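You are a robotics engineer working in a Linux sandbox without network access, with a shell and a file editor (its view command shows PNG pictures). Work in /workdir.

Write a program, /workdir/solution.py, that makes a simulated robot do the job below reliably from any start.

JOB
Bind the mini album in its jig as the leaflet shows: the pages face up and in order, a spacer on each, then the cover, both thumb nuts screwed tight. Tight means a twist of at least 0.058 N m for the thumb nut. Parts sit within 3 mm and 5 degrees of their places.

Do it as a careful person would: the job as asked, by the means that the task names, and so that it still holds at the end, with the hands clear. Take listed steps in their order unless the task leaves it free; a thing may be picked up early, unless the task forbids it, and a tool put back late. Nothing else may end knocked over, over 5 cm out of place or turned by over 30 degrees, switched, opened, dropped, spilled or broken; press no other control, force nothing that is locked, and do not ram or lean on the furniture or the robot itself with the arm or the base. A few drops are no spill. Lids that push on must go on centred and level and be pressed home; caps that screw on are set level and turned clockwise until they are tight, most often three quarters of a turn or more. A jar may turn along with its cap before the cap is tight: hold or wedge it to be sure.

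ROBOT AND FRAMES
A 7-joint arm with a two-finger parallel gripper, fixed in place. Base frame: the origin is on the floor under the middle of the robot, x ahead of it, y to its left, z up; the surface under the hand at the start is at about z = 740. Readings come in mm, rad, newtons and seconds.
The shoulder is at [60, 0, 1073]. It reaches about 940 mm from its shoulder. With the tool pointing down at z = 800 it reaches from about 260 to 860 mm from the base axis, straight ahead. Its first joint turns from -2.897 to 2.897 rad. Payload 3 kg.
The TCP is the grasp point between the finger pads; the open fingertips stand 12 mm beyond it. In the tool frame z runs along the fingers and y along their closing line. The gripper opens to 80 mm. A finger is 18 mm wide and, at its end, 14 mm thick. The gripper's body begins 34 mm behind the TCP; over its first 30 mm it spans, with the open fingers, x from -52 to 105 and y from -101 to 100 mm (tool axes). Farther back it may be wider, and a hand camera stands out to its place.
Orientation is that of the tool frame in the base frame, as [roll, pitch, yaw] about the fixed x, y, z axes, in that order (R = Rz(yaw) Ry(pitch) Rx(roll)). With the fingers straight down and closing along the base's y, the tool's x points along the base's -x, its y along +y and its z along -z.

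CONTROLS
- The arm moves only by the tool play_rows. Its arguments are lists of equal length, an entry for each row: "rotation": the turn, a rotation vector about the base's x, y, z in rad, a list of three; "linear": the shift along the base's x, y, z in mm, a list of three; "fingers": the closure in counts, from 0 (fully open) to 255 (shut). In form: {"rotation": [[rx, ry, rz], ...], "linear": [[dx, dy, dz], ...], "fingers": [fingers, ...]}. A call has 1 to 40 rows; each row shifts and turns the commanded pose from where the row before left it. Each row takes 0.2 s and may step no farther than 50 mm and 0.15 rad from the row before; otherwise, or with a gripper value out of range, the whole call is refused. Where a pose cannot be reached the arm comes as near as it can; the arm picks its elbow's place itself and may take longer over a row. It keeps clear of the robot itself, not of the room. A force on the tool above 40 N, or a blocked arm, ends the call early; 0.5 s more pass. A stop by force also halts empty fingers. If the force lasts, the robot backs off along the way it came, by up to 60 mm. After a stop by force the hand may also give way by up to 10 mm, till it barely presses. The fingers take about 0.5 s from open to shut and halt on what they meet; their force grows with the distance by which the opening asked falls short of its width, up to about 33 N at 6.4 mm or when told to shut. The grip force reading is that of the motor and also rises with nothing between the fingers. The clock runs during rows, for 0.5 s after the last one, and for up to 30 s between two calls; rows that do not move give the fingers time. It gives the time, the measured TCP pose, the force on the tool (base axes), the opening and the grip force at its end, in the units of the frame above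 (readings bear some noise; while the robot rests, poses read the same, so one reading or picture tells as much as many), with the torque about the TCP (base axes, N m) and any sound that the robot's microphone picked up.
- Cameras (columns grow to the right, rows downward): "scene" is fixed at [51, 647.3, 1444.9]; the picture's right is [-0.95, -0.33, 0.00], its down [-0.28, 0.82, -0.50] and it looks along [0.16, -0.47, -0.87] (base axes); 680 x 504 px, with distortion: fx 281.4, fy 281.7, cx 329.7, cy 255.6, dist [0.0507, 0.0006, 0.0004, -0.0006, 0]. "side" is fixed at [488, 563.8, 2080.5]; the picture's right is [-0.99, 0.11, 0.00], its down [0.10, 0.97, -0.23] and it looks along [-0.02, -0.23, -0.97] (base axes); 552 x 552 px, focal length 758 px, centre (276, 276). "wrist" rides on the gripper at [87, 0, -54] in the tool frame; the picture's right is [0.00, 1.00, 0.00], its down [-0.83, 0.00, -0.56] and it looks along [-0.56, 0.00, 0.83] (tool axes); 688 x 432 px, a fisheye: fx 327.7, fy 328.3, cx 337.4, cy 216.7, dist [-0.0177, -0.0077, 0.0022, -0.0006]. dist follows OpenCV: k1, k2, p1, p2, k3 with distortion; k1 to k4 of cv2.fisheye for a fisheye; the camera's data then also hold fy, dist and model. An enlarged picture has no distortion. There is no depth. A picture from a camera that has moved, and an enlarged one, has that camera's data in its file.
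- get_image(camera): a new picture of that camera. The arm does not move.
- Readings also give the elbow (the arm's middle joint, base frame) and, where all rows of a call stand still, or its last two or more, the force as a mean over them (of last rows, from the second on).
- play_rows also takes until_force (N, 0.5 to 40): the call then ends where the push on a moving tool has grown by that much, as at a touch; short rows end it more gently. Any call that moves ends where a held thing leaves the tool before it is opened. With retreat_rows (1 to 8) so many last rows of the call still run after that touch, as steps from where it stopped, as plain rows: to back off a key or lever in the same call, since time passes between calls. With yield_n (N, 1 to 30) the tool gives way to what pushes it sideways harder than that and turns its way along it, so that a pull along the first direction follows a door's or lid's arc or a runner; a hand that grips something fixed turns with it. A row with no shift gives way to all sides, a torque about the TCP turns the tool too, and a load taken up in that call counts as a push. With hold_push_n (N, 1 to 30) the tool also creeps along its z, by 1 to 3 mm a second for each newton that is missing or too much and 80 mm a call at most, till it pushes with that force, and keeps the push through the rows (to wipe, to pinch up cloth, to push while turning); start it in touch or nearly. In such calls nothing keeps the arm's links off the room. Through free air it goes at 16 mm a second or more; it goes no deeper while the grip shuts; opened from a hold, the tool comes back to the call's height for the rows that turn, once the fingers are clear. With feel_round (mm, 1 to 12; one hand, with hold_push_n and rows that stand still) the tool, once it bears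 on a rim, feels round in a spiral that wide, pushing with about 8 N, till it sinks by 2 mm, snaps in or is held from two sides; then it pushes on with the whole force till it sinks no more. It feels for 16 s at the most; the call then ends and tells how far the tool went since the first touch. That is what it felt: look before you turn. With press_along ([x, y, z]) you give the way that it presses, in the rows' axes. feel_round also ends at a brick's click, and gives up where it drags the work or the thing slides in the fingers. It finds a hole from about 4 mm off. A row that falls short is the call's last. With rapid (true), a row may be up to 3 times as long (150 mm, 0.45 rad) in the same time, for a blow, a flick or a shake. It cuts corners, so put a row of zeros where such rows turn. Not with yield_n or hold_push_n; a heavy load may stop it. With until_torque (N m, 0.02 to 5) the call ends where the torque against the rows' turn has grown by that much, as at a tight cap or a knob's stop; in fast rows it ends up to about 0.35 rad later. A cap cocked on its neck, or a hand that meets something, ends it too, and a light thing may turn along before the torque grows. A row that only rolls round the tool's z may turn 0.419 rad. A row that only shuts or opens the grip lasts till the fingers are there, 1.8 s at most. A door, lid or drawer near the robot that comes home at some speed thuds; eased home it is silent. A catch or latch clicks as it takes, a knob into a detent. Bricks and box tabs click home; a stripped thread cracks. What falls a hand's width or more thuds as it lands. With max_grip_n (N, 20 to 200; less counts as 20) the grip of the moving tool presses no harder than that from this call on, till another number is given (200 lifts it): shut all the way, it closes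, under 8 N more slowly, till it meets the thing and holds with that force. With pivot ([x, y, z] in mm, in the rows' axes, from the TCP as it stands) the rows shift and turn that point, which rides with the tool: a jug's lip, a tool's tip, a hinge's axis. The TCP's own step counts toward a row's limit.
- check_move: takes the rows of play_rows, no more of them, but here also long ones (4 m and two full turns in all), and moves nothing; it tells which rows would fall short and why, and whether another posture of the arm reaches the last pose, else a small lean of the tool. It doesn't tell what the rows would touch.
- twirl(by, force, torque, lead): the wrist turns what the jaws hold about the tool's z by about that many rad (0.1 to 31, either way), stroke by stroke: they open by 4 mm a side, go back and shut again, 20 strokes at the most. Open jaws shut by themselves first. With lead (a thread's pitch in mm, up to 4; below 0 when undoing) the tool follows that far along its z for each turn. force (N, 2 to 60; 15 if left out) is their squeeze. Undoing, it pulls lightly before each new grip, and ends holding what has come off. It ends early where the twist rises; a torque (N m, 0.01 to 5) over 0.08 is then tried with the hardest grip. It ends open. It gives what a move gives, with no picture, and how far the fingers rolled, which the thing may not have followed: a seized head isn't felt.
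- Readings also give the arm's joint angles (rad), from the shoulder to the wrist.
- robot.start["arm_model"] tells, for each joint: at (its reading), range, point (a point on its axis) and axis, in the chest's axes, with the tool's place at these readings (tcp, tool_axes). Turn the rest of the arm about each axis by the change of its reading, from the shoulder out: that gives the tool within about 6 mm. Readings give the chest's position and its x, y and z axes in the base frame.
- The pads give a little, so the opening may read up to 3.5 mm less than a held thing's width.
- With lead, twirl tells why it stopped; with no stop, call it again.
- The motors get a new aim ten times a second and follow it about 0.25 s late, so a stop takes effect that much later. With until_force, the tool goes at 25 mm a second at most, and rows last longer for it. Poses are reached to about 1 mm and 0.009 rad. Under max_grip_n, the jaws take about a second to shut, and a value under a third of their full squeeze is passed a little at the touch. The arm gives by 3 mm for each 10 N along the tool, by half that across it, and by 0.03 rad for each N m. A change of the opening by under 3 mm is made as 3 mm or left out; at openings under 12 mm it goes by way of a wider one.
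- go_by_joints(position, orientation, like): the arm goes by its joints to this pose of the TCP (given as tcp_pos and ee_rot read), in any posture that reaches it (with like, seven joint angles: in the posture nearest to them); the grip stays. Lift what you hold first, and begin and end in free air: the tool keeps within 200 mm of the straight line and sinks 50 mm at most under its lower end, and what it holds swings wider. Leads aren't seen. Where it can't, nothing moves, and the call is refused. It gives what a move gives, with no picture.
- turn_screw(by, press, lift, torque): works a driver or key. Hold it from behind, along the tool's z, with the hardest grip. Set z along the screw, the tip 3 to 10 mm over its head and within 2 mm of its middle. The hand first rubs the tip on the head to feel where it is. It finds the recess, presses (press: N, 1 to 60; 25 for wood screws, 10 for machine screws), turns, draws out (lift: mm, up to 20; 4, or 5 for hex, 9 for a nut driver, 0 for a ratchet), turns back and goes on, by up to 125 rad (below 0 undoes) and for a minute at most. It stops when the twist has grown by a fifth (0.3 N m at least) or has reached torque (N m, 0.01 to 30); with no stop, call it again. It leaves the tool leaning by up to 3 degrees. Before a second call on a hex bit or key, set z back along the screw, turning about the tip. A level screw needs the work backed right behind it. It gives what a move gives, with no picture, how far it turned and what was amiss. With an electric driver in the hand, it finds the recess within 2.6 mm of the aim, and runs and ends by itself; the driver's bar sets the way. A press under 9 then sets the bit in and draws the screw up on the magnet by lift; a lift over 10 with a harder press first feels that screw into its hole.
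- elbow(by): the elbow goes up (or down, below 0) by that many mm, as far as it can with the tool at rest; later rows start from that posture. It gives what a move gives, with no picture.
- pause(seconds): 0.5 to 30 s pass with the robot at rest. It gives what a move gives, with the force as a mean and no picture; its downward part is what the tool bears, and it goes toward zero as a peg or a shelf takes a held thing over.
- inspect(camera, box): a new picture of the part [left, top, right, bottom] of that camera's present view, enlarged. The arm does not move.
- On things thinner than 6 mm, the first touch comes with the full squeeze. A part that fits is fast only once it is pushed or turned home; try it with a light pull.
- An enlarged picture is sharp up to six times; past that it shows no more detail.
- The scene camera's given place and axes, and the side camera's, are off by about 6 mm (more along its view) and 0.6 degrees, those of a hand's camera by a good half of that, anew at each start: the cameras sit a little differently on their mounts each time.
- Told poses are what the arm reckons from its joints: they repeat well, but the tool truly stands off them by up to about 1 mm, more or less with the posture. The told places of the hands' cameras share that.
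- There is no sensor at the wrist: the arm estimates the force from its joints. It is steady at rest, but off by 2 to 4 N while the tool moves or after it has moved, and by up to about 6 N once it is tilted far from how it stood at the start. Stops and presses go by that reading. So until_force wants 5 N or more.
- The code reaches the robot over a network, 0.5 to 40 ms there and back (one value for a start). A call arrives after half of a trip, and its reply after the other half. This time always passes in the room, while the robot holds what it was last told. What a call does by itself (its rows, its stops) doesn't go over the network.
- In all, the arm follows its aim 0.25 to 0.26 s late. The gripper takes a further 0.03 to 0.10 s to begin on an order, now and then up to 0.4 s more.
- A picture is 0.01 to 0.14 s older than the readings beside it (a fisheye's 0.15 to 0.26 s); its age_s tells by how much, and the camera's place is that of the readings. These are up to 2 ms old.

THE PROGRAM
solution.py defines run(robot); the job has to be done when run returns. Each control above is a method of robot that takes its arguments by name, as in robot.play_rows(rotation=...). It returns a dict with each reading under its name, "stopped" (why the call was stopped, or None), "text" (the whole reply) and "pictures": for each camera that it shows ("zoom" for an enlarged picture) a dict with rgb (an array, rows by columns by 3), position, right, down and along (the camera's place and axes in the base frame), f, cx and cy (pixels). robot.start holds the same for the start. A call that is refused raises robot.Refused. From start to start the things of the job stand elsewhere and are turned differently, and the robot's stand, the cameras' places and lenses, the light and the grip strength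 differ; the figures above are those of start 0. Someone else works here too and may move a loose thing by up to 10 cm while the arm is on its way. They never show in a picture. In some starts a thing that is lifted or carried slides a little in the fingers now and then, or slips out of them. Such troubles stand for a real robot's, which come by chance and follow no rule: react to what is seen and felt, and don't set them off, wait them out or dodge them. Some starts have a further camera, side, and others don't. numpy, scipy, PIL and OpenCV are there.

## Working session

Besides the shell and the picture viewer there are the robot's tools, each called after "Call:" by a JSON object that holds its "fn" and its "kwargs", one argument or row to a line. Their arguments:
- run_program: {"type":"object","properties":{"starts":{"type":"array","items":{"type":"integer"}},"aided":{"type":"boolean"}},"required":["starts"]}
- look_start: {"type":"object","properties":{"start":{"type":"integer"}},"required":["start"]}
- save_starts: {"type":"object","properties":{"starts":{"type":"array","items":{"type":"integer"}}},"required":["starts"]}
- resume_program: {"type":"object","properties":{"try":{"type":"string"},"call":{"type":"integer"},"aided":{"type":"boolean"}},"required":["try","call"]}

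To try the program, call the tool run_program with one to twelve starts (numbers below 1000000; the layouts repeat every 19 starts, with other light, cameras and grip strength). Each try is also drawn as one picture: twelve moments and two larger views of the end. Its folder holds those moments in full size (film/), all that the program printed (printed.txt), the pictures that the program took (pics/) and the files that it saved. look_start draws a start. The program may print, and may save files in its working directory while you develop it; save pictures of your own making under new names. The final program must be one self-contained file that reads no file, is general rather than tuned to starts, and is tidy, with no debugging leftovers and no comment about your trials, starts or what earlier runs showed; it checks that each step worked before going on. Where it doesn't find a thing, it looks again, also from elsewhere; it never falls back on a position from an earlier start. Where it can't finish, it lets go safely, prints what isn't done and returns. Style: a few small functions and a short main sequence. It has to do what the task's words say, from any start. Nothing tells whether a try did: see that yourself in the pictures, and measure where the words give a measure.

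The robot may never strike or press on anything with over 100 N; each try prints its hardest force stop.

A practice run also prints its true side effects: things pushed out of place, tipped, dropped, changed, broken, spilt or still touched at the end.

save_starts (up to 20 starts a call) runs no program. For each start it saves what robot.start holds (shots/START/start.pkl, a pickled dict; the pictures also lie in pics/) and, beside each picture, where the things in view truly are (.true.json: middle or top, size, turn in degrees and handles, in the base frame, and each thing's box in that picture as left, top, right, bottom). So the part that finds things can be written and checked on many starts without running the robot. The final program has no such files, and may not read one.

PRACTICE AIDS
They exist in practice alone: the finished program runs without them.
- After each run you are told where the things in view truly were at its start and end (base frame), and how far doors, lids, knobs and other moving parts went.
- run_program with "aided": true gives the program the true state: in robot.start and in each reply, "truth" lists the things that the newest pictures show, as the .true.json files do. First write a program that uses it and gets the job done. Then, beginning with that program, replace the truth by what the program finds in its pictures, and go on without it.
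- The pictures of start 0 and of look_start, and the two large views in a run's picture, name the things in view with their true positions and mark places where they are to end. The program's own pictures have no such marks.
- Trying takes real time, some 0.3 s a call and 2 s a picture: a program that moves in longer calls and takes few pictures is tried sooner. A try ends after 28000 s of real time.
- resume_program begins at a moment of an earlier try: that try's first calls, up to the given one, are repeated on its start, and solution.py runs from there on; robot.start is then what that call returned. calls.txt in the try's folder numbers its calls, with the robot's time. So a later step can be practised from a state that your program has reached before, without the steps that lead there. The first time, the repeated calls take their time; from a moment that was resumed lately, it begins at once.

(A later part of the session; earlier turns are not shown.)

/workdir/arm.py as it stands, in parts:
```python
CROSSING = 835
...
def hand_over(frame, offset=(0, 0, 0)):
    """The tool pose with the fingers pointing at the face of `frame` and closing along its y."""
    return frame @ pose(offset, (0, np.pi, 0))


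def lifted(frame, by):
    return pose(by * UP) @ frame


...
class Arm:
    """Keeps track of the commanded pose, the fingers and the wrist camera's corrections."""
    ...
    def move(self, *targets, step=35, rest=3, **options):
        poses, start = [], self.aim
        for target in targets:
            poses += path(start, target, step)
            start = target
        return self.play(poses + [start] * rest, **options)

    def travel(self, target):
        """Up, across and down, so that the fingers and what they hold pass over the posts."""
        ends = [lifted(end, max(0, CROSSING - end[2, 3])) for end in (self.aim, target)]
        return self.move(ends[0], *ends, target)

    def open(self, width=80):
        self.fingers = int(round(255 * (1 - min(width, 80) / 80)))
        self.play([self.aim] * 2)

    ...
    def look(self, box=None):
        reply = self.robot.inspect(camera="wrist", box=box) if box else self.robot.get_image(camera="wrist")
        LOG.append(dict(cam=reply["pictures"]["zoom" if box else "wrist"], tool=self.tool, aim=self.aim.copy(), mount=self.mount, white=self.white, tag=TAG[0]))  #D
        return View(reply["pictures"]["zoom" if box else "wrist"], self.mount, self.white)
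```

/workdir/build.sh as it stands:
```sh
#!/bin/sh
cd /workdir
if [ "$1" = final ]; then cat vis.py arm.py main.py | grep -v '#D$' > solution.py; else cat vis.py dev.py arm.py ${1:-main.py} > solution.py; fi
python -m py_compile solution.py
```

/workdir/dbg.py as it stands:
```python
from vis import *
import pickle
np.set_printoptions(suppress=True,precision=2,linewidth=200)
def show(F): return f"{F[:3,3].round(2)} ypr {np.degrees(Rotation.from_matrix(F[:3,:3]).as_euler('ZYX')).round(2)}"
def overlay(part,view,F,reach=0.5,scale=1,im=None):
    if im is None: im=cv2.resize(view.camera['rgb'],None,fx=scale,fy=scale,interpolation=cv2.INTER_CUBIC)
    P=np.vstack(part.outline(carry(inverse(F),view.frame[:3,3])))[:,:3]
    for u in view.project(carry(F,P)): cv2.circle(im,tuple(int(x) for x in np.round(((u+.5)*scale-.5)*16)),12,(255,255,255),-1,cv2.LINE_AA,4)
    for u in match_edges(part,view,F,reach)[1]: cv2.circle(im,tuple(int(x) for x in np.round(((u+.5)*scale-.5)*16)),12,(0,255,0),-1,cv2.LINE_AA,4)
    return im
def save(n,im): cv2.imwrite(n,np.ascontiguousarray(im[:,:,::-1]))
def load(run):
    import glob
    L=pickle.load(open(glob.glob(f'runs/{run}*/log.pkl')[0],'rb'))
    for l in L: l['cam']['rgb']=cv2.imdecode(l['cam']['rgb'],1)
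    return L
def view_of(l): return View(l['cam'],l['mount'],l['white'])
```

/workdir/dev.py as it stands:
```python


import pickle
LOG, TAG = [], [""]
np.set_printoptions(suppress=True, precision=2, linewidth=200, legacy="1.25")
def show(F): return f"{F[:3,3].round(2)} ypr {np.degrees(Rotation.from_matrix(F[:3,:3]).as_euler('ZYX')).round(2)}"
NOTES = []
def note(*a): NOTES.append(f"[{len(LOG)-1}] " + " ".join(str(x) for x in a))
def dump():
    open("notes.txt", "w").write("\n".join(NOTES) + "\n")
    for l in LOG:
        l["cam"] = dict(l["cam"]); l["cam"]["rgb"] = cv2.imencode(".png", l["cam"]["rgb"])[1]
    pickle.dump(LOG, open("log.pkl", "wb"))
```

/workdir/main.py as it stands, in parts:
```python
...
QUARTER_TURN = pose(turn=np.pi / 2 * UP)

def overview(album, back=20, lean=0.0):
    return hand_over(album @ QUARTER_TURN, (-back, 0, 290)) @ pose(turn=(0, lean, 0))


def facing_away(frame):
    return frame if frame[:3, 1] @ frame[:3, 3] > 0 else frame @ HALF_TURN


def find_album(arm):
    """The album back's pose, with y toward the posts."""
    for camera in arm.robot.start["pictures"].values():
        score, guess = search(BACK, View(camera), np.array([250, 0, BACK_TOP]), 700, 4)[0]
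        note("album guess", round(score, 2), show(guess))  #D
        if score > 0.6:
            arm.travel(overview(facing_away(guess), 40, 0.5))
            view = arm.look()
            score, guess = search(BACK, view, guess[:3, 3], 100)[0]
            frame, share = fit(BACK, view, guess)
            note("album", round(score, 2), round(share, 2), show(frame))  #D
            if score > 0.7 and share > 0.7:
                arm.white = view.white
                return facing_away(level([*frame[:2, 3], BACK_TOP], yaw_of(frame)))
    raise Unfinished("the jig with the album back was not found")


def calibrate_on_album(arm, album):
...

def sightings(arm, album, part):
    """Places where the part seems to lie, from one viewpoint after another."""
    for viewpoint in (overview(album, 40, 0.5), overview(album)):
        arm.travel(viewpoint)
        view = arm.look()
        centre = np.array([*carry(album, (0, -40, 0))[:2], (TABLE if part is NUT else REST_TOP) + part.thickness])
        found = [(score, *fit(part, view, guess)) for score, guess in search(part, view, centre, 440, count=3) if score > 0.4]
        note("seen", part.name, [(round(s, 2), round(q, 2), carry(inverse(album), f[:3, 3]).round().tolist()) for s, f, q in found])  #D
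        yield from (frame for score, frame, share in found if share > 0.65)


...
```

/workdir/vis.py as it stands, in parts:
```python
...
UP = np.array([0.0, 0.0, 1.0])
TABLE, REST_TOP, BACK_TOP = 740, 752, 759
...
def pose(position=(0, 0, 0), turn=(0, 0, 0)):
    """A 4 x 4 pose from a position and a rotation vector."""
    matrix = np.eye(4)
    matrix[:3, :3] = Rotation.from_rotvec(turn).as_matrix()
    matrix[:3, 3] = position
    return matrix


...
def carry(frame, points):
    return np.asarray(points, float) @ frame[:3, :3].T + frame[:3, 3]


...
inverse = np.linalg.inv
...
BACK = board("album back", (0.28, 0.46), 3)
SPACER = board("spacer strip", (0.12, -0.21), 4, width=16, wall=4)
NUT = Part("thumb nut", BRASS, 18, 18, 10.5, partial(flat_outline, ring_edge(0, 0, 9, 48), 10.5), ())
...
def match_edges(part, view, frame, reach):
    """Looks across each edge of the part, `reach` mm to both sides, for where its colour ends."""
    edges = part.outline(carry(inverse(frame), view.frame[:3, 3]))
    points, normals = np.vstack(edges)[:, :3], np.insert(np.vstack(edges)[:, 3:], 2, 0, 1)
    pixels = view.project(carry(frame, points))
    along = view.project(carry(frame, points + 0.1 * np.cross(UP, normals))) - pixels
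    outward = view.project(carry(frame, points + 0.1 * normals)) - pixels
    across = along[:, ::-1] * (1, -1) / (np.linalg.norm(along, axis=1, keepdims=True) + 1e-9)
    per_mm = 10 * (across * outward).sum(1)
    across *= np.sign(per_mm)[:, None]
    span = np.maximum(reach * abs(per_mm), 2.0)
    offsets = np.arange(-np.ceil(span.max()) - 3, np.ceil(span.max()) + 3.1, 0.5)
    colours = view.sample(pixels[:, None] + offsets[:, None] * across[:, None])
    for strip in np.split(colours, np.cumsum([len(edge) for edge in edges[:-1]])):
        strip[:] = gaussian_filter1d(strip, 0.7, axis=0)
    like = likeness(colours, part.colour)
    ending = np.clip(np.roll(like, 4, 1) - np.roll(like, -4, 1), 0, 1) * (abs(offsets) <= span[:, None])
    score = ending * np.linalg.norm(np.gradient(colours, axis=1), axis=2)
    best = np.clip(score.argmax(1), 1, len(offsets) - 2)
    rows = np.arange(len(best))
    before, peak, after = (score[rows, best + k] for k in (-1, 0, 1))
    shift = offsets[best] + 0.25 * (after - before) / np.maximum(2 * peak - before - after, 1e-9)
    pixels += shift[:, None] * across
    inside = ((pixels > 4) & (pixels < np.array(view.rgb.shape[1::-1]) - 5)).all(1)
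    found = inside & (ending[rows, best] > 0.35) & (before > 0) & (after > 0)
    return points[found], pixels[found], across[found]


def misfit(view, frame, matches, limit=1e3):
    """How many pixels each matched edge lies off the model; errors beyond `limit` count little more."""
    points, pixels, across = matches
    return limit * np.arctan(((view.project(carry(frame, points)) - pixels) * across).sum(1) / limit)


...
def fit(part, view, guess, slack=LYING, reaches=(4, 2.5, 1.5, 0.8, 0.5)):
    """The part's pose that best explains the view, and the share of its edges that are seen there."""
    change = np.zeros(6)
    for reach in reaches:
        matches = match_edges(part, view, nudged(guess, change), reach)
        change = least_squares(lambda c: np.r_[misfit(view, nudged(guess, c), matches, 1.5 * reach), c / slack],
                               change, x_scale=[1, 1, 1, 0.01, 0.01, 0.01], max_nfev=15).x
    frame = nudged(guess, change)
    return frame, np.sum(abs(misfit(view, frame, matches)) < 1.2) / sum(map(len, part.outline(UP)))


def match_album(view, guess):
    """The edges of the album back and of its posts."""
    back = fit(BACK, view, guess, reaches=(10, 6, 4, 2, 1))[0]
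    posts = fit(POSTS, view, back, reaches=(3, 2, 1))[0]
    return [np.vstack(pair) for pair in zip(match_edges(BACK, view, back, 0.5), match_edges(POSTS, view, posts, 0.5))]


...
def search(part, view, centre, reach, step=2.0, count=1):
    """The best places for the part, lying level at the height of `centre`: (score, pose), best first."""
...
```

```bash
cd /workdir && sed -n '/^def run/,$p' e5.py; sed -n 120,170p runs/008_start0/notes.txt | cut -c1-200; cat runs/009_start0/notes.txt | cut -c1-250 | head -50
```

```text
def run(robot):
    arm = Arm(robot)
    try:
        album = calibrate_on_album(arm, find_album(arm))
        album = fit(POSTS, look_at_album(arm, album), album, SLIDING, (2, 1, 0.5))[0]
        part = HEART
        held = pick(arm, part, locate(arm, album, part))
        arm.travel(seat_of(part, album, POST_TOP + 4) @ inverse(held))
        held = in_hand(arm, part, held)
        def to(z, d, step, rest=3, **kw):
            arm.move(seat_of(part, album @ pose((*d, 0)), z) @ inverse(held), step=step, rest=rest, **kw)
        to(35, (0, 0), 3)
        for step in (3, 1.1, 0.3):
            for d in ((0,0),(0,-0.4),(0,0.4),(0,-0.8),(0,0.8),(0.5,-0.2),(-0.5,-0.2),(1,-0.2),(-1,-0.2),(0,0),(0,-0.4),(0,-1.2)):
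                to(37, d, 3, 0); to(34.5, d, 1.3)
                view = arm.look(ZOOM)
                frame, q = fit(part, view, arm.tool @ held, LOOSE, (1.5, .8, .5)); held = inverse(arm.tool) @ frame
                posts, qp = fit(POSTS, view, album, SLIDING, (2, 1, 0.5))
                shift = (inverse(album) @ posts @ pose((0, 21, 0)))[:2, 3] - (0, 21)
                off = hole_places(part, inverse(posts) @ frame)[:, :2] - [(-45, 21), (45, 21)]
                t0 = arm.tool; 
                arm.move(lifted(arm.aim, -4.8), step=step)
                dz = arm.tool[2, 3] - arm.aim[2, 3]
                note(step, d, "shift", shift.round(2), "off", off[0, 0].round(2), off[:, 1].round(2), "went", (album[:3, :3].T @ (arm.tool - t0)[:3, 3]).round(1), "CAUGHT" if dz > 1.2 else "ok", round(dz, 1), round(qp, 2))
                album = posts
        to(10, (0, 0), 3); arm.open(); look_at_album(arm, album)
    finally:
        dump()
[98] close flower page 0.97 [377.73 490.77 753.46] ypr [-32.82  -0.13  -0.09] twist -2.36 1.59
[98] at grip [-0.2  0.2 -0. ] [-1.1, -0.1, 1.0]
[98] width 57.1 17.0
[99] held [ 0.1   0.04 -0.11] ypr [-0.14 -0.09  0.14] 0.85
[100]   level 43 off [[0.58, 0.46, 0.25], [0.58, 0.24, 0.8]] chg 0.13 q 0.86 err [0.6 0.3 0.6] F [-0.8, -0.3, 0.6]
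[101]   level 35 off [[0.51, -0.39, -0.03], [0.51, 0.17, 0.15]] chg 0.37 q 0.84 err [0.5 0.2 0.5] F [0.2, 0.2, 1.0]
[102]   level 29 off [[-0.24, 0.48, 2.43], [-0.24, 0.81, 2.88]] chg 0.51 q 0.85 err [0.1 0.5 2.3] F [-2.4, -0.4, 5.6]
[103]   level 27 off [[-0.02, 0.49, 4.07], [-0.02, 0.84, 4.55]] chg 0.42 q 0.86 err [-0.1  0.7  3.9] F [-2.6, -0.9, 8.4]
[104] PLACED flower page [ 0.31  0.45 -0.58] ypr [-0.04 -0.16 -0.07] 0.94 posts [-0.01 -0.16 -0.  ] ypr [-0.08 -0.   -0.  ] 0.72
[105] seen spacer strip [(0.82, 0.89, [-278.0, -52.0, -3.0]), (0.81, 0.92, [-248.0, -174.0, -4.0]), (0.78, 0.84, [-13.0, -115.0, -4.0])]
[106] close spacer strip 0.45 [322.37 489.85 756.26] ypr [-120.84    0.      0.  ] twist 2.32 -2.684
[107] close spacer strip 0.45 [258.51 383.01 755.43] ypr [-120.76   -0.      0.01] twist 2.3 -2.681
[108] close spacer strip 0.76 [468.75 257.61 755.83] ypr [-36.9    0.03  -0.  ] twist -1.99 1.185
[108] at grip [ 0.4 -0.1 -0.1] [-0.4, 0.4, 1.5]
[108] width 14.9 19.7
[109] held [-0.81 -0.22 -0.24] ypr [-0.01 -0.14 -0.04] 0.76
[110]   level 43 off [[0.23, 0.67, -0.06], [0.23, 0.68, 0.07]] chg 0.38 q 0.76 err [-0.1  0.3  0.2] F [-1.1, 1.0, 1.6]
[111]   level 35 off [[-0.13, 0.6, 0.36], [-0.13, 0.65, 0.46]] chg 0.26 q 0.76 err [-0.1  0.4  0.3] F [-0.5, 0.4, 1.4]
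[112]   level 31 off [[-0.32, 0.13, 0.35], [-0.32, 0.15, 0.58]] chg 0.43 q 0.76 err [-0.3  0.6  0.5] F [-0.4, -0.7, 1.8]
[113]   level 31 off [[-0.32, 0.13, 0.36], [-0.32, 0.13, 0.58]] chg 0.02 q 0.76 err [-0.4  0.2  0.5] F [-0.3, -0.6, 1.9]
[114] PLACED spacer strip [0.23 1.41 2.03] ypr [0.19 0.32 0.77] 0.8 posts [-0.13  0.04  0.  ] ypr [ 0.1 -0.   0. ] 0.74
[115] seen album cover [(0.84, 0.98, [192.0, -65.0, -7.0])]
[116] close album cover 0.94 [647.97 147.99 753.9 ] ypr [-59.52  -0.31  -0.03] twist -2.07 1.178
[116] at grip [ 0.3  0.2 -0. ] [-0.9, 1.4, 1.1]
[116] width 57.1 17.5
[117] held [-0.3   0.08 -0.75] ypr [-0.11 -0.12  0.1 ] 0.92
[118]   level 43 off [[0.47, 0.0, 0.15], [0.47, 0.12, 0.56]] chg 0.28 q 0.92 err [0.4 0.1 0.1] F [-0.1, 1.6, 1.7]
[119]   level 35 off [[0.34, 0.32, 0.5], [0.34, 0.43, 0.73]] chg 0.47 q 0.93 err [0.5 0.4 1.1] F [0.2, 1.7, 3.7]
[120]   level 32 off [[0.34, 0.03, 0.09], [0.34, 0.15, 0.25]] chg 0.32 q 0.93 err [0.1 0.1 0.2] F [0.3, 0.4, 1.3]
[121]   level 32 off [[0.34, 0.03, 0.2], [0.34, 0.15, 0.36]] chg 0.01 q 0.94 err [0.3 0.1 0.4] F [0.3, 0.5, 1.2]
[122] PLACED album cover [ 0.25 -0.17  0.08] ypr [ 0.11 -0.29  3.17] 0.94 posts [0.08 0.07 0.  ] ypr [-0.03 -0.    0.  ] 0.87
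[122] ALBUM [[0.7078682606610797, 0.7063442005213217, 0.0006292364830195998, 559.1080753058083], [-0.7063441734297344, 0.7078685028131109, -0.0003023028101064512, 328.96975524883896], [-0.000658946523
[-1] album guess 0.94 [558. 332. 759.] ypr [136.   0.   0.]
[0] album 0.95 0.97 [557.91 333.53 757.04] ypr [134.29   0.     0.01]
[6] mount [-2.5  -0.5   2.19] ypr [-0.11 -0.34  0.27] album [559.36 328.35 758.48] ypr [-44.98   0.03  -0.03]
[8] seen heart page [(0.72, 0.96, [-221.0, -101.0, -4.0])]
[9] close heart page 0.89 [331.39 413.25 753.39] ypr [-28.82  -0.06  -0.1 ] twist -2.28 1.435
[9] at grip [-0.  -0.3 -0.1] [-0.2, 1.1, 1.3]
[9] width 57.1 19.6
[11] 3 (0, 0) shift [0.16 0.02] off -0.26 [-0.07  0.07] went [ 0.   0.1 -4. ] ok 1.0 0.66
[12] 3 (0, -0.4) shift [-0.03 -0.1 ] off -0.25 [-0.37 -0.3 ] went [-0.1 -0.1 -4.5] ok 0.5 0.56
[13] 3 (0, 0.4) shift [-0.38 -0.07] off 0.19 [0.54 0.45] went [-0.1  0.  -5.7] ok -0.6 0.62
[14] 3 (0, -0.8) shift [ 0.17 -0.53] off 0.06 [-0.37 -0.18] went [ 0.3  0.3 -5.2] ok -0.6 0.63
[15] 3 (0, 0.8) shift [0.13 0.28] off 0.44 [0.53 0.47] went [-0.1  0.  -4.9] ok 0.2 0.58
[16] 3 (0.5, -0.2) shift [0.13 0.03] off 0.81 [-0.39 -0.42] went [-0.3 -0.3 -5.7] ok -1.0 0.64
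[17] 3 (-0.5, -0.2) shift [-0.58 -0.04] off -0.16 [0.08 0.03] went [-0.1  0.3 -3.7] ok 1.2 0.72
[18] 3 (1, -0.2) shift [ 0.55 -0.04] off 0.8 [0.15 0.18] went [-0.5 -0.9 -5.4] ok -1.1 0.63
[19] 3 (-1, -0.2) shift [-0.63 -0.37] off 0.14 [0.11 0.03] went [ 0.2 -0.1 -5. ] ok -0.3 0.73
[20] 3 (0, 0) shift [0.02 0.28] off 0.19 [ 0.   -0.08] went [ 0.2 -0.1 -4.2] ok 0.4 0.7
[21] 3 (0, -0.4) shift [-0.05  0.05] off -0.25 [-0.5  -0.54] went [-0.1  0.3 -3.1] CAUGHT 1.5 0.68
[22] 3 (0, -1.2) shift [ 0.53 -0.17] off -0.5 [-0.66 -0.59] went [-0.4 -0.2 -3. ] CAUGHT 2.1 0.65
[23] 1.1 (0, 0) shift [-0.35  0.09] off 0.28 [-0.28 -0.29] went [ 0.  -0.1 -4.8] ok -0.1 0.66
[24] 1.1 (0, -0.4) shift [-0.06 -0.13] off 0.24 [-0.26 -0.31] went [ 0.4  0.1 -4.6] ok -0.1 0.68
[25] 1.1 (0, 0.4) shift [-0.06  0.06] off -0.06 [ 0.03 -0.04] went [ 0.3  0.1 -5. ] ok -0.1 0.69
[26] 1.1 (0, -0.8) shift [ 0.   -0.05] off -0.2 [-0.5  -0.54] went [ 0.1  0.8 -3.3] CAUGHT 1.4 0.71
[27] 1.1 (0, 0.8) shift [0.14 0.27] off 0.24 [0.28 0.26] went [-0.2  0.1 -4.5] ok -0.0 0.65
[28] 1.1 (0.5, -0.2) shift [ 0.37 -0.04] off 0.84 [-0.18  0.01] went [-0.2 -0.2 -4.8] ok 0.1 0.63
[29] 1.1 (-0.5, -0.2) shift [-0.44 -0.03] off -0.28 [0.09 0.09] went [ 0.   0.4 -2.7] CAUGHT 1.7 0.69
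[30] 1.1 (1, -0.2) shift [ 0.55 -0.09] off 0.58 [-0.58 -0.51] went [-0.2  0.4 -5.4] ok -0.2 0.61
[31] 1.1 (-1, -0.2) shift [-0.38 -0.23] off -0.23 [-0.06 -0.09] went [-0.4  0.1 -3. ] CAUGHT 1.5 0.69
[32] 1.1 (0, 0) shift [-0.24  0.38] off 0.07 [0.46 0.47] went [-0.1 -0.6 -4.8] ok -0.0 0.63
[33] 1.1 (0, -0.4) shift [ 0.05 -0.26] off -0.25 [-0.56 -0.54] went [ 0.6  0.2 -5.2] ok -0.1 0.67
[34] 1.1 (0, -1.2) shift [ 1.17 -0.37] off -0.45 [-0.94 -0.69] went [-0.6  0.9 -2.8] CAUGHT 2.1 0.74
[35] 0.3 (0, 0) shift [-0.68  0.45] off 0.66 [-0.49 -0.54] went [ 0.1  0.1 -2.8] CAUGHT 1.5 0.67
[36] 0.3 (0, -0.4) shift [-0.03  0.03] off 0.34 [-0.47 -0.49] went [ 0.   0.3 -4.8] ok -0.3 0.67
[37] 0.3 (0, 0.4) shift [-0.46 -0.06] off 0.2 [0.16 0.02] went [-0.1  0.1 -4.4] ok 0.1 0.68
[38] 0.3 (0, -0.8) shift [ 0.14 -0.05] off 0.09 [-0.56 -0.56] went [ 0.5  0.1 -4.9] ok -0.2 0.65
[39] 0.3 (0, 0.8) shift [-0.2   0.55] off -0.28 [0.54 0.53] went [ 0.6 -0.3 -5.4] ok -0.2 0.56
[40] 0.3 (0.5, -0.2) shift [-0.1  -0.08] off 0.72 [-0.12 -0.12] went [ 0.   0.1 -4.2] ok 0.5 0.63
[41] 0.3 (-0.5, -0.2) shift [ 0.36 -0.07] off -0.25 [-0.02 -0.09] went [ 0.   0.4 -3.7] CAUGHT 1.3 0.63
[42] 0.3 (1, -0.2) shift [ 0.07 -0.28] off 0.63 [-0.53 -0.48] went [ 0.   0.3 -3.6] ok 1.1 0.64
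[43] 0.3 (-1, -0.2) shift [-0.27  0.05] off -0.25 [-0.07 -0.02] went [-0.6  0.  -2.7] CAUGHT 1.7 0.77
[44] 0.3 (0, 0) shift [ 0.18 -0.12] off 0.38 [-0.38 -0.37] went [-0.2  0.2 -4.2] ok 0.1 0.66
[45] 0.3 (0, -0.4) shift [0.09 0.18] off 0.44 [-0.6  -0.58] went [ 0.1  0.2 -5. ] ok -0.2 0.66
[46] 0.3 (0, -1.2) shift [-0.06 -0.02] off 0.02 [-0.64 -0.58] went [ 0.1 -0.2 -2.9] CAUGHT 1.9 0.65
```

```bash
cd /workdir && cat runs/008_start0/calls.txt | head -20; ls shots/0 shots/0/pics; python - <<'E'
import json
t=json.load(open('/workdir/shots/0/pics/'+[f for f in __import__('os').listdir('/workdir/shots/0/pics') if 'scene.true' in f][0]))
print(type(t)); 
for x in (t if isinstance(t,list) else t.get('things',t)): print(x)
E
```

```text
1 4.0 s play_rows
2 4.0 s get_image
3 6.5 s play_rows
4 6.5 s inspect
5 9.8 s play_rows
6 9.8 s inspect
7 14.0 s play_rows
8 14.0 s inspect
9 18.1 s play_rows
10 18.2 s inspect
11 20.9 s play_rows
12 20.9 s inspect
13 23.1 s play_rows
14 23.1 s inspect
15 25.4 s play_rows
16 26.3 s play_rows
17 26.3 s inspect
18 31.1 s play_rows
19 31.1 s get_image
20 36.6 s play_rows
shots/0:
pics
start.pkl

shots/0/pics:
000_scene.json
000_scene.png
000_scene.true.json
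000_side.json
000_side.png
000_side.true.json
000_wrist.json
000_wrist.png
000_wrist.true.json
<class 'dict'>
{'name': 'heart page', 'centre': [331.0, 414.0, 755.0], 'size': [140.0, 58.0, 6.0], 'yaw': -29.0, 'tilt': 0, 'foot_top_z': [752.0, 758.0], 'box': [235, 260, 283, 309]}
{'name': 'spacer strip', 'centre': [408.0, 176.0, 754.0], 'size': [140.0, 16.0, 4.0], 'yaw': -37.0, 'tilt': 0, 'foot_top_z': [752.0, 756.0], 'box': [258, 194, 284, 227]}
{'name': 'star page', 'centre': [570.0, 105.0, 755.0], 'size': [140.0, 58.0, 6.0], 'yaw': -64.0, 'tilt': 0, 'foot_top_z': [752.0, 758.0], 'box': [224, 166, 244, 199]}
{'name': 'spacer strip', 'centre': [428.0, 204.0, 754.0], 'size': [140.0, 16.0, 4.0], 'yaw': -37.0, 'tilt': 0, 'foot_top_z': [752.0, 756.0], 'box': [248, 199, 273, 231]}
{'name': 'leaf page', 'centre': [285.0, 337.0, 755.0], 'size': [140.0, 58.0, 6.0], 'yaw': -32.0, 'tilt': 0, 'foot_top_z': [752.0, 758.0], 'box': [264, 242, 309, 289]}
{'name': 'spacer strip', 'centre': [449.0, 231.0, 754.0], 'size': [140.0, 16.0, 4.0], 'yaw': -37.0, 'tilt': 0, 'foot_top_z': [752.0, 756.0], 'box': [238, 204, 263, 237]}
{'name': 'butterfly page', 'centre': [726.0, 193.0, 755.0], 'size': [140.0, 58.0, 6.0], 'yaw': -58.0, 'tilt': 0, 'foot_top_z': [752.0, 758.0], 'box': [166, 172, 187, 207]}
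{'name': 'spacer strip', 'centre': [469.0, 258.0, 754.0], 'size': [140.0, 16.0, 4.0], 'yaw': -37.0, 'tilt': 0, 'foot_top_z': [752.0, 756.0], 'box': [227, 208, 252, 242]}
{'name': 'flower page', 'centre': [377.0, 491.0, 755.0], 'size': [140.0, 58.0, 6.0], 'yaw': -33.0, 'tilt': 0, 'foot_top_z': [752.0, 758.0], 'box': [206, 279, 252, 333]}
{'name': 'spacer strip', 'centre': [489.0, 285.0, 754.0], 'size': [140.0, 16.0, 4.0], 'yaw': -37.0, 'tilt': 0, 'foot_top_z': [752.0, 756.0], 'box': [217, 213, 242, 249]}
{'name': 'album cover', 'centre': [648.0, 149.0, 753.0], 'size': [140.0, 58.0, 3.0], 'yaw': -60.0, 'tilt': 0, 'foot_top_z': [752.0, 755.0], 'box': [196, 168, 215, 203]}
{'name': 'thumb nut', 'centre': [436.0, 554.0, 746.0], 'size': [18.0, 18.0, 12.0], 'yaw': 18.0, 'tilt': 0, 'foot_top_z': [740.0, 752.0], 'box': [191, 317, 200, 326]}
{'name': 'thumb nut', 'centre': [597.0, 430.0, 746.0], 'size': [18.0, 18.0, 12.0], 'yaw': 108.0, 'tilt': 0, 'foot_top_z': [740.0, 752.0], 'box': [165, 259, 174, 266]}
{'name': 'spacer rest', 'centre': [449.0, 231.0, 746.0], 'size': [70.0, 165.0, 12.0], 'yaw': -37.0, 'tilt': 0, 'foot_top_z': [740.0, 752.0], 'box': [220, 201, 280, 243]}
{'name': 'album back', 'centre': [559.0, 329.0, 778.0], 'size': [140.0, 58.0, 44.0], 'yaw': -45.0, 'tilt': 0, 'foot_top_z': [756.0, 800.0], 'box': [182, 214, 216, 257]}
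{'name': 'page rest', 'centre': [648.0, 149.0, 746.0], 'size': [110.0, 270.0, 12.0], 'yaw': -61.0, 'tilt': 0, 'foot_top_z': [740.0, 752.0], 'box': [160, 167, 250, 207]}
```

```bash
cd /workdir && cat > t15.py <<'E'
from dbg import *
L=load('008')
def shares(part,view,frame):
    out=[]
    for k in range(4):
        p=part._replace(outline=lambda eye,k=k: part.outline(eye)[k:k+1])
        m=match_edges(p,view,frame,0.5)
        out.append(round(float(np.sum(abs(misfit(view,frame,m))<1.2)/len(p.outline(UP)[0])),2))
    return out
ims=[]
for i in (17,42,69,90,108,68,89,106,107):
    l=L[i]; v=view_of(l)
    g=l['aim']@np.linalg.inv(pose((0,0,65),(0,np.pi,0)))
    f,s=fit(SPACER,v,g)
    print(i,round(s,2),shares(SPACER,v,f),show(f))
    if i in (17,108,68,106): ims.append(overlay(SPACER,v,f))
save('v/a.png',np.hstack(ims))
for i in (67,105):
    v=view_of(L[i])
    for sc,g in search(SPACER,v,np.array([530,300,756.]),440,count=6):
        f,s=fit(SPACER,v,g); print(i,round(sc,2),round(s,2),shares(SPACER,v,f),show(f))
E
python t15.py
```

```text
17 0.76 [0.73, 0.74, 1.0, 1.0] [407.25 176.2  755.8 ] ypr [-36.89  -0.04  -0.  ]
42 0.72 [0.73, 0.64, 1.0, 1.0] [489.14 284.84 755.75] ypr [-36.91  -0.02  -0.  ]
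69 0.76 [0.73, 0.73, 1.0, 1.0] [427.85 203.15 755.78] ypr [-36.89   0.    -0.  ]
90 0.72 [0.7, 0.7, 1.0, 1.0] [448.26 230.31 755.75] ypr [-36.91   0.02   0.  ]
108 0.76 [0.74, 0.73, 1.0, 1.0] [468.75 257.61 755.85] ypr [-36.9    0.04  -0.02]
68 0.47 [1.0, 0.0, 0.38, 0.0] [287.39 431.1  756.19] ypr [-120.89   -0.03    0.  ]
89 0.48 [1.0, 0.0, 0.62, 0.0] [287.31 431.36 755.87] ypr [-120.91    0.03    0.  ]
106 0.45 [1.0, 0.0, 0.12, 0.0] [322.36 489.85 756.25] ypr [-120.85   -0.01    0.03]
107 0.45 [1.0, 0.0, 0.0, 0.0] [258.51 383.03 755.38] ypr [-120.76   -0.01    0.03]
67 0.84 0.93 [0.98, 1.0, 0.0, 1.0] [288.84 427.39 756.26] ypr [58.81 -0.   -0.  ]
67 0.8 0.84 [0.82, 0.82, 1.0, 1.0] [427.64 202.43 754.22] ypr [143.14  -0.     0.  ]
67 0.8 0.83 [0.79, 0.83, 0.88, 1.0] [447.92 229.82 752.96] ypr [142.97  -0.     0.  ]
67 0.78 0.84 [0.8, 0.83, 1.0, 1.0] [468.62 257.55 754.03] ypr [143.1  -0.    0. ]
67 0.75 0.59 [0.23, 1.0, 0.0, 1.0] [371.54 375.21 754.31] ypr [59.4 -0.  -0. ]
67 0.67 0.54 [0.79, 0.41, 0.0, 0.0] [592.6   64.92 754.06] ypr [29.11  0.    0.01]
105 0.83 0.89 [0.88, 1.0, 0.0, 1.0] [325.41 488.66 755.96] ypr [59.26 -0.   -0.  ]
105 0.81 0.92 [0.92, 1.0, 1.0, 0.0] [260.96 381.81 755.61] ypr [59.01  0.   -0.01]
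105 0.78 0.84 [0.8, 0.83, 1.0, 1.0] [468.73 257.11 754.57] ypr [142.99  -0.     0.  ]
105 0.77 0.77 [0.67, 0.91, 0.0, 1.0] [409.66 439.99 753.68] ypr [59.33 -0.   -0.01]
105 0.72 0.59 [0.68, 0.55, 1.0, 0.0] [343.63 331.07 753.8 ] ypr [57.67  0.   -0.01]
105 0.67 0.59 [0.74, 0.58, 0.0, 0.0] [592.83  64.46 754.05] ypr [28.29  0.    0.01]
```

View /workdir/v/a.png

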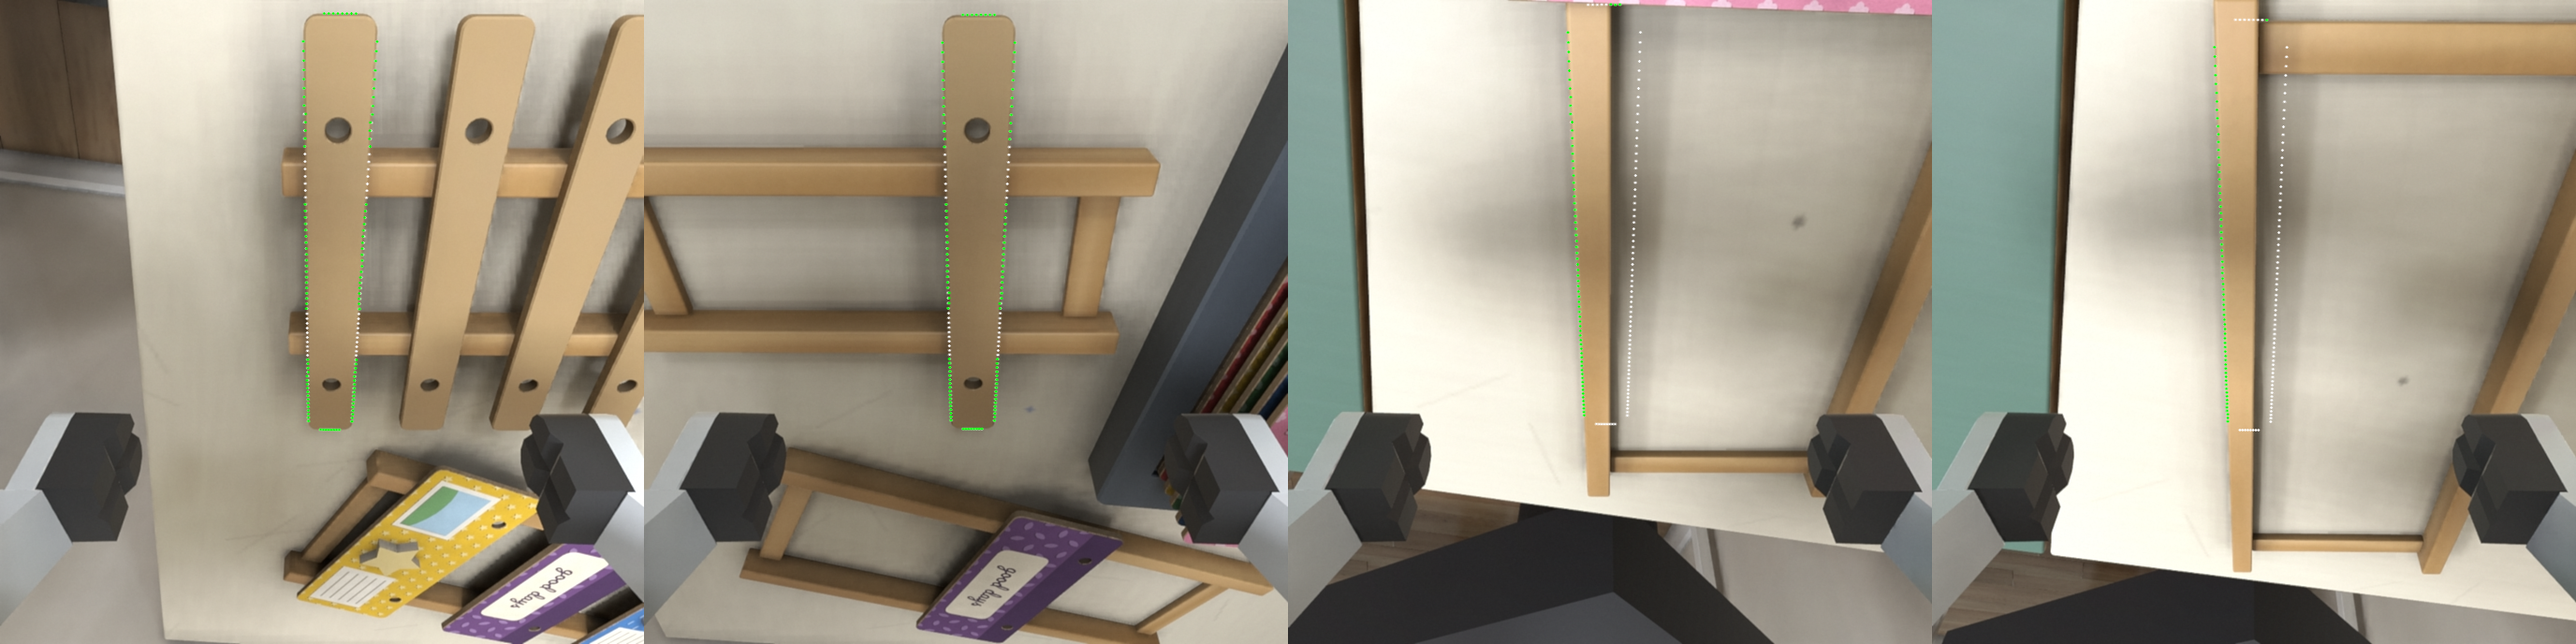

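```bash
cd /workdir && cp main.py main_v1.py && python - <<'E'
s=open('vis.py').read()
s=s.replace("""    return points[found], pixels[found], across[found]
""","""    weights = np.concatenate([np.full(len(edge), 1 / len(edge) / len(edges)) for edge in edges])
    return points[found], pixels[found], across[found], weights[found]
""")
s=s.replace("    points, pixels, across = matches\n","    points, pixels, across, _ = matches\n")
s=s.replace("    return frame, np.sum(abs(misfit(view, frame, matches)) < 1.2) / sum(map(len, part.outline(UP)))","    return frame, matches[3] @ (abs(misfit(view, frame, matches)) < 1.2)")
s=s.replace("return [np.vstack(pair) for pair in zip(match_edges(BACK","return [np.concatenate(pair) for pair in zip(match_edges(BACK")
open('vis.py','w').write(s)
a=open('arm.py').read()
a=a.replace("""        ends = [lifted(end, max(0, CROSSING - end[2, 3])) for end in (self.aim, target)]
        return self.move(ends[0], *ends, target)""","""        height = max(CROSSING, self.aim[2, 3], target[2, 3])
        return self.move(*[lifted(end, height - end[2, 3]) for end in (self.aim, target)], target)""")
open('arm.py','w').write(a)
m=open('main.py').read()
head=m[:m.index('def sightings')]
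head=head.replace('''def overview(album, back=20, lean=0.0):
    return hand_over(album @ QUARTER_TURN, (-back, 0, 290)) @ pose(turn=(0, lean, 0))''','''def overview(album, x=0, y=-90):
    """The tool pose from which the camera looks straight down on this place in the album's frame."""
    return hand_over(album @ pose((x, y, 0)) @ QUARTER_TURN, (50, 0, 290)) @ pose(turn=(0, 0.5, 0))''').replace("overview(facing_away(guess), 40, 0.5)","overview(facing_away(guess))")
open('e8.py','w').write(head+'''
def run(robot):
    arm = Arm(robot)
    try:
        album = calibrate_on_album(arm, find_album(arm))
        pickle.dump(album, open("album.pkl", "wb"))
        arm.travel(overview(album)); view = arm.look()
        centre = np.array([*carry(album, (0, -40, 0))[:2], TABLE + NUT.thickness])
        for score, guess in search(NUT, view, centre, 440, count=4):
            frame, share = fit(NUT, view, guess)
            place = carry(inverse(album), frame[:3, 3])
            note("cand", round(score, 2), round(share, 2), place.round(1))
            if score > 0.4 and share > 0.5:
                arm.travel(overview(album, *place[:2])); TAG[0] = frame
                f2, s2 = fit(NUT, arm.look(), frame, reaches=(8, 4, 2, 1))
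                note("   above", round(s2, 2), carry(inverse(album), f2[:3, 3]).round(1), "short", (arm.tool - overview(album, *place[:2]))[:3, 3].round(), arm.reading["joint angles"])
    finally:
        dump()
''')
E
./build.sh e8.py
```

```text
(no output)
```

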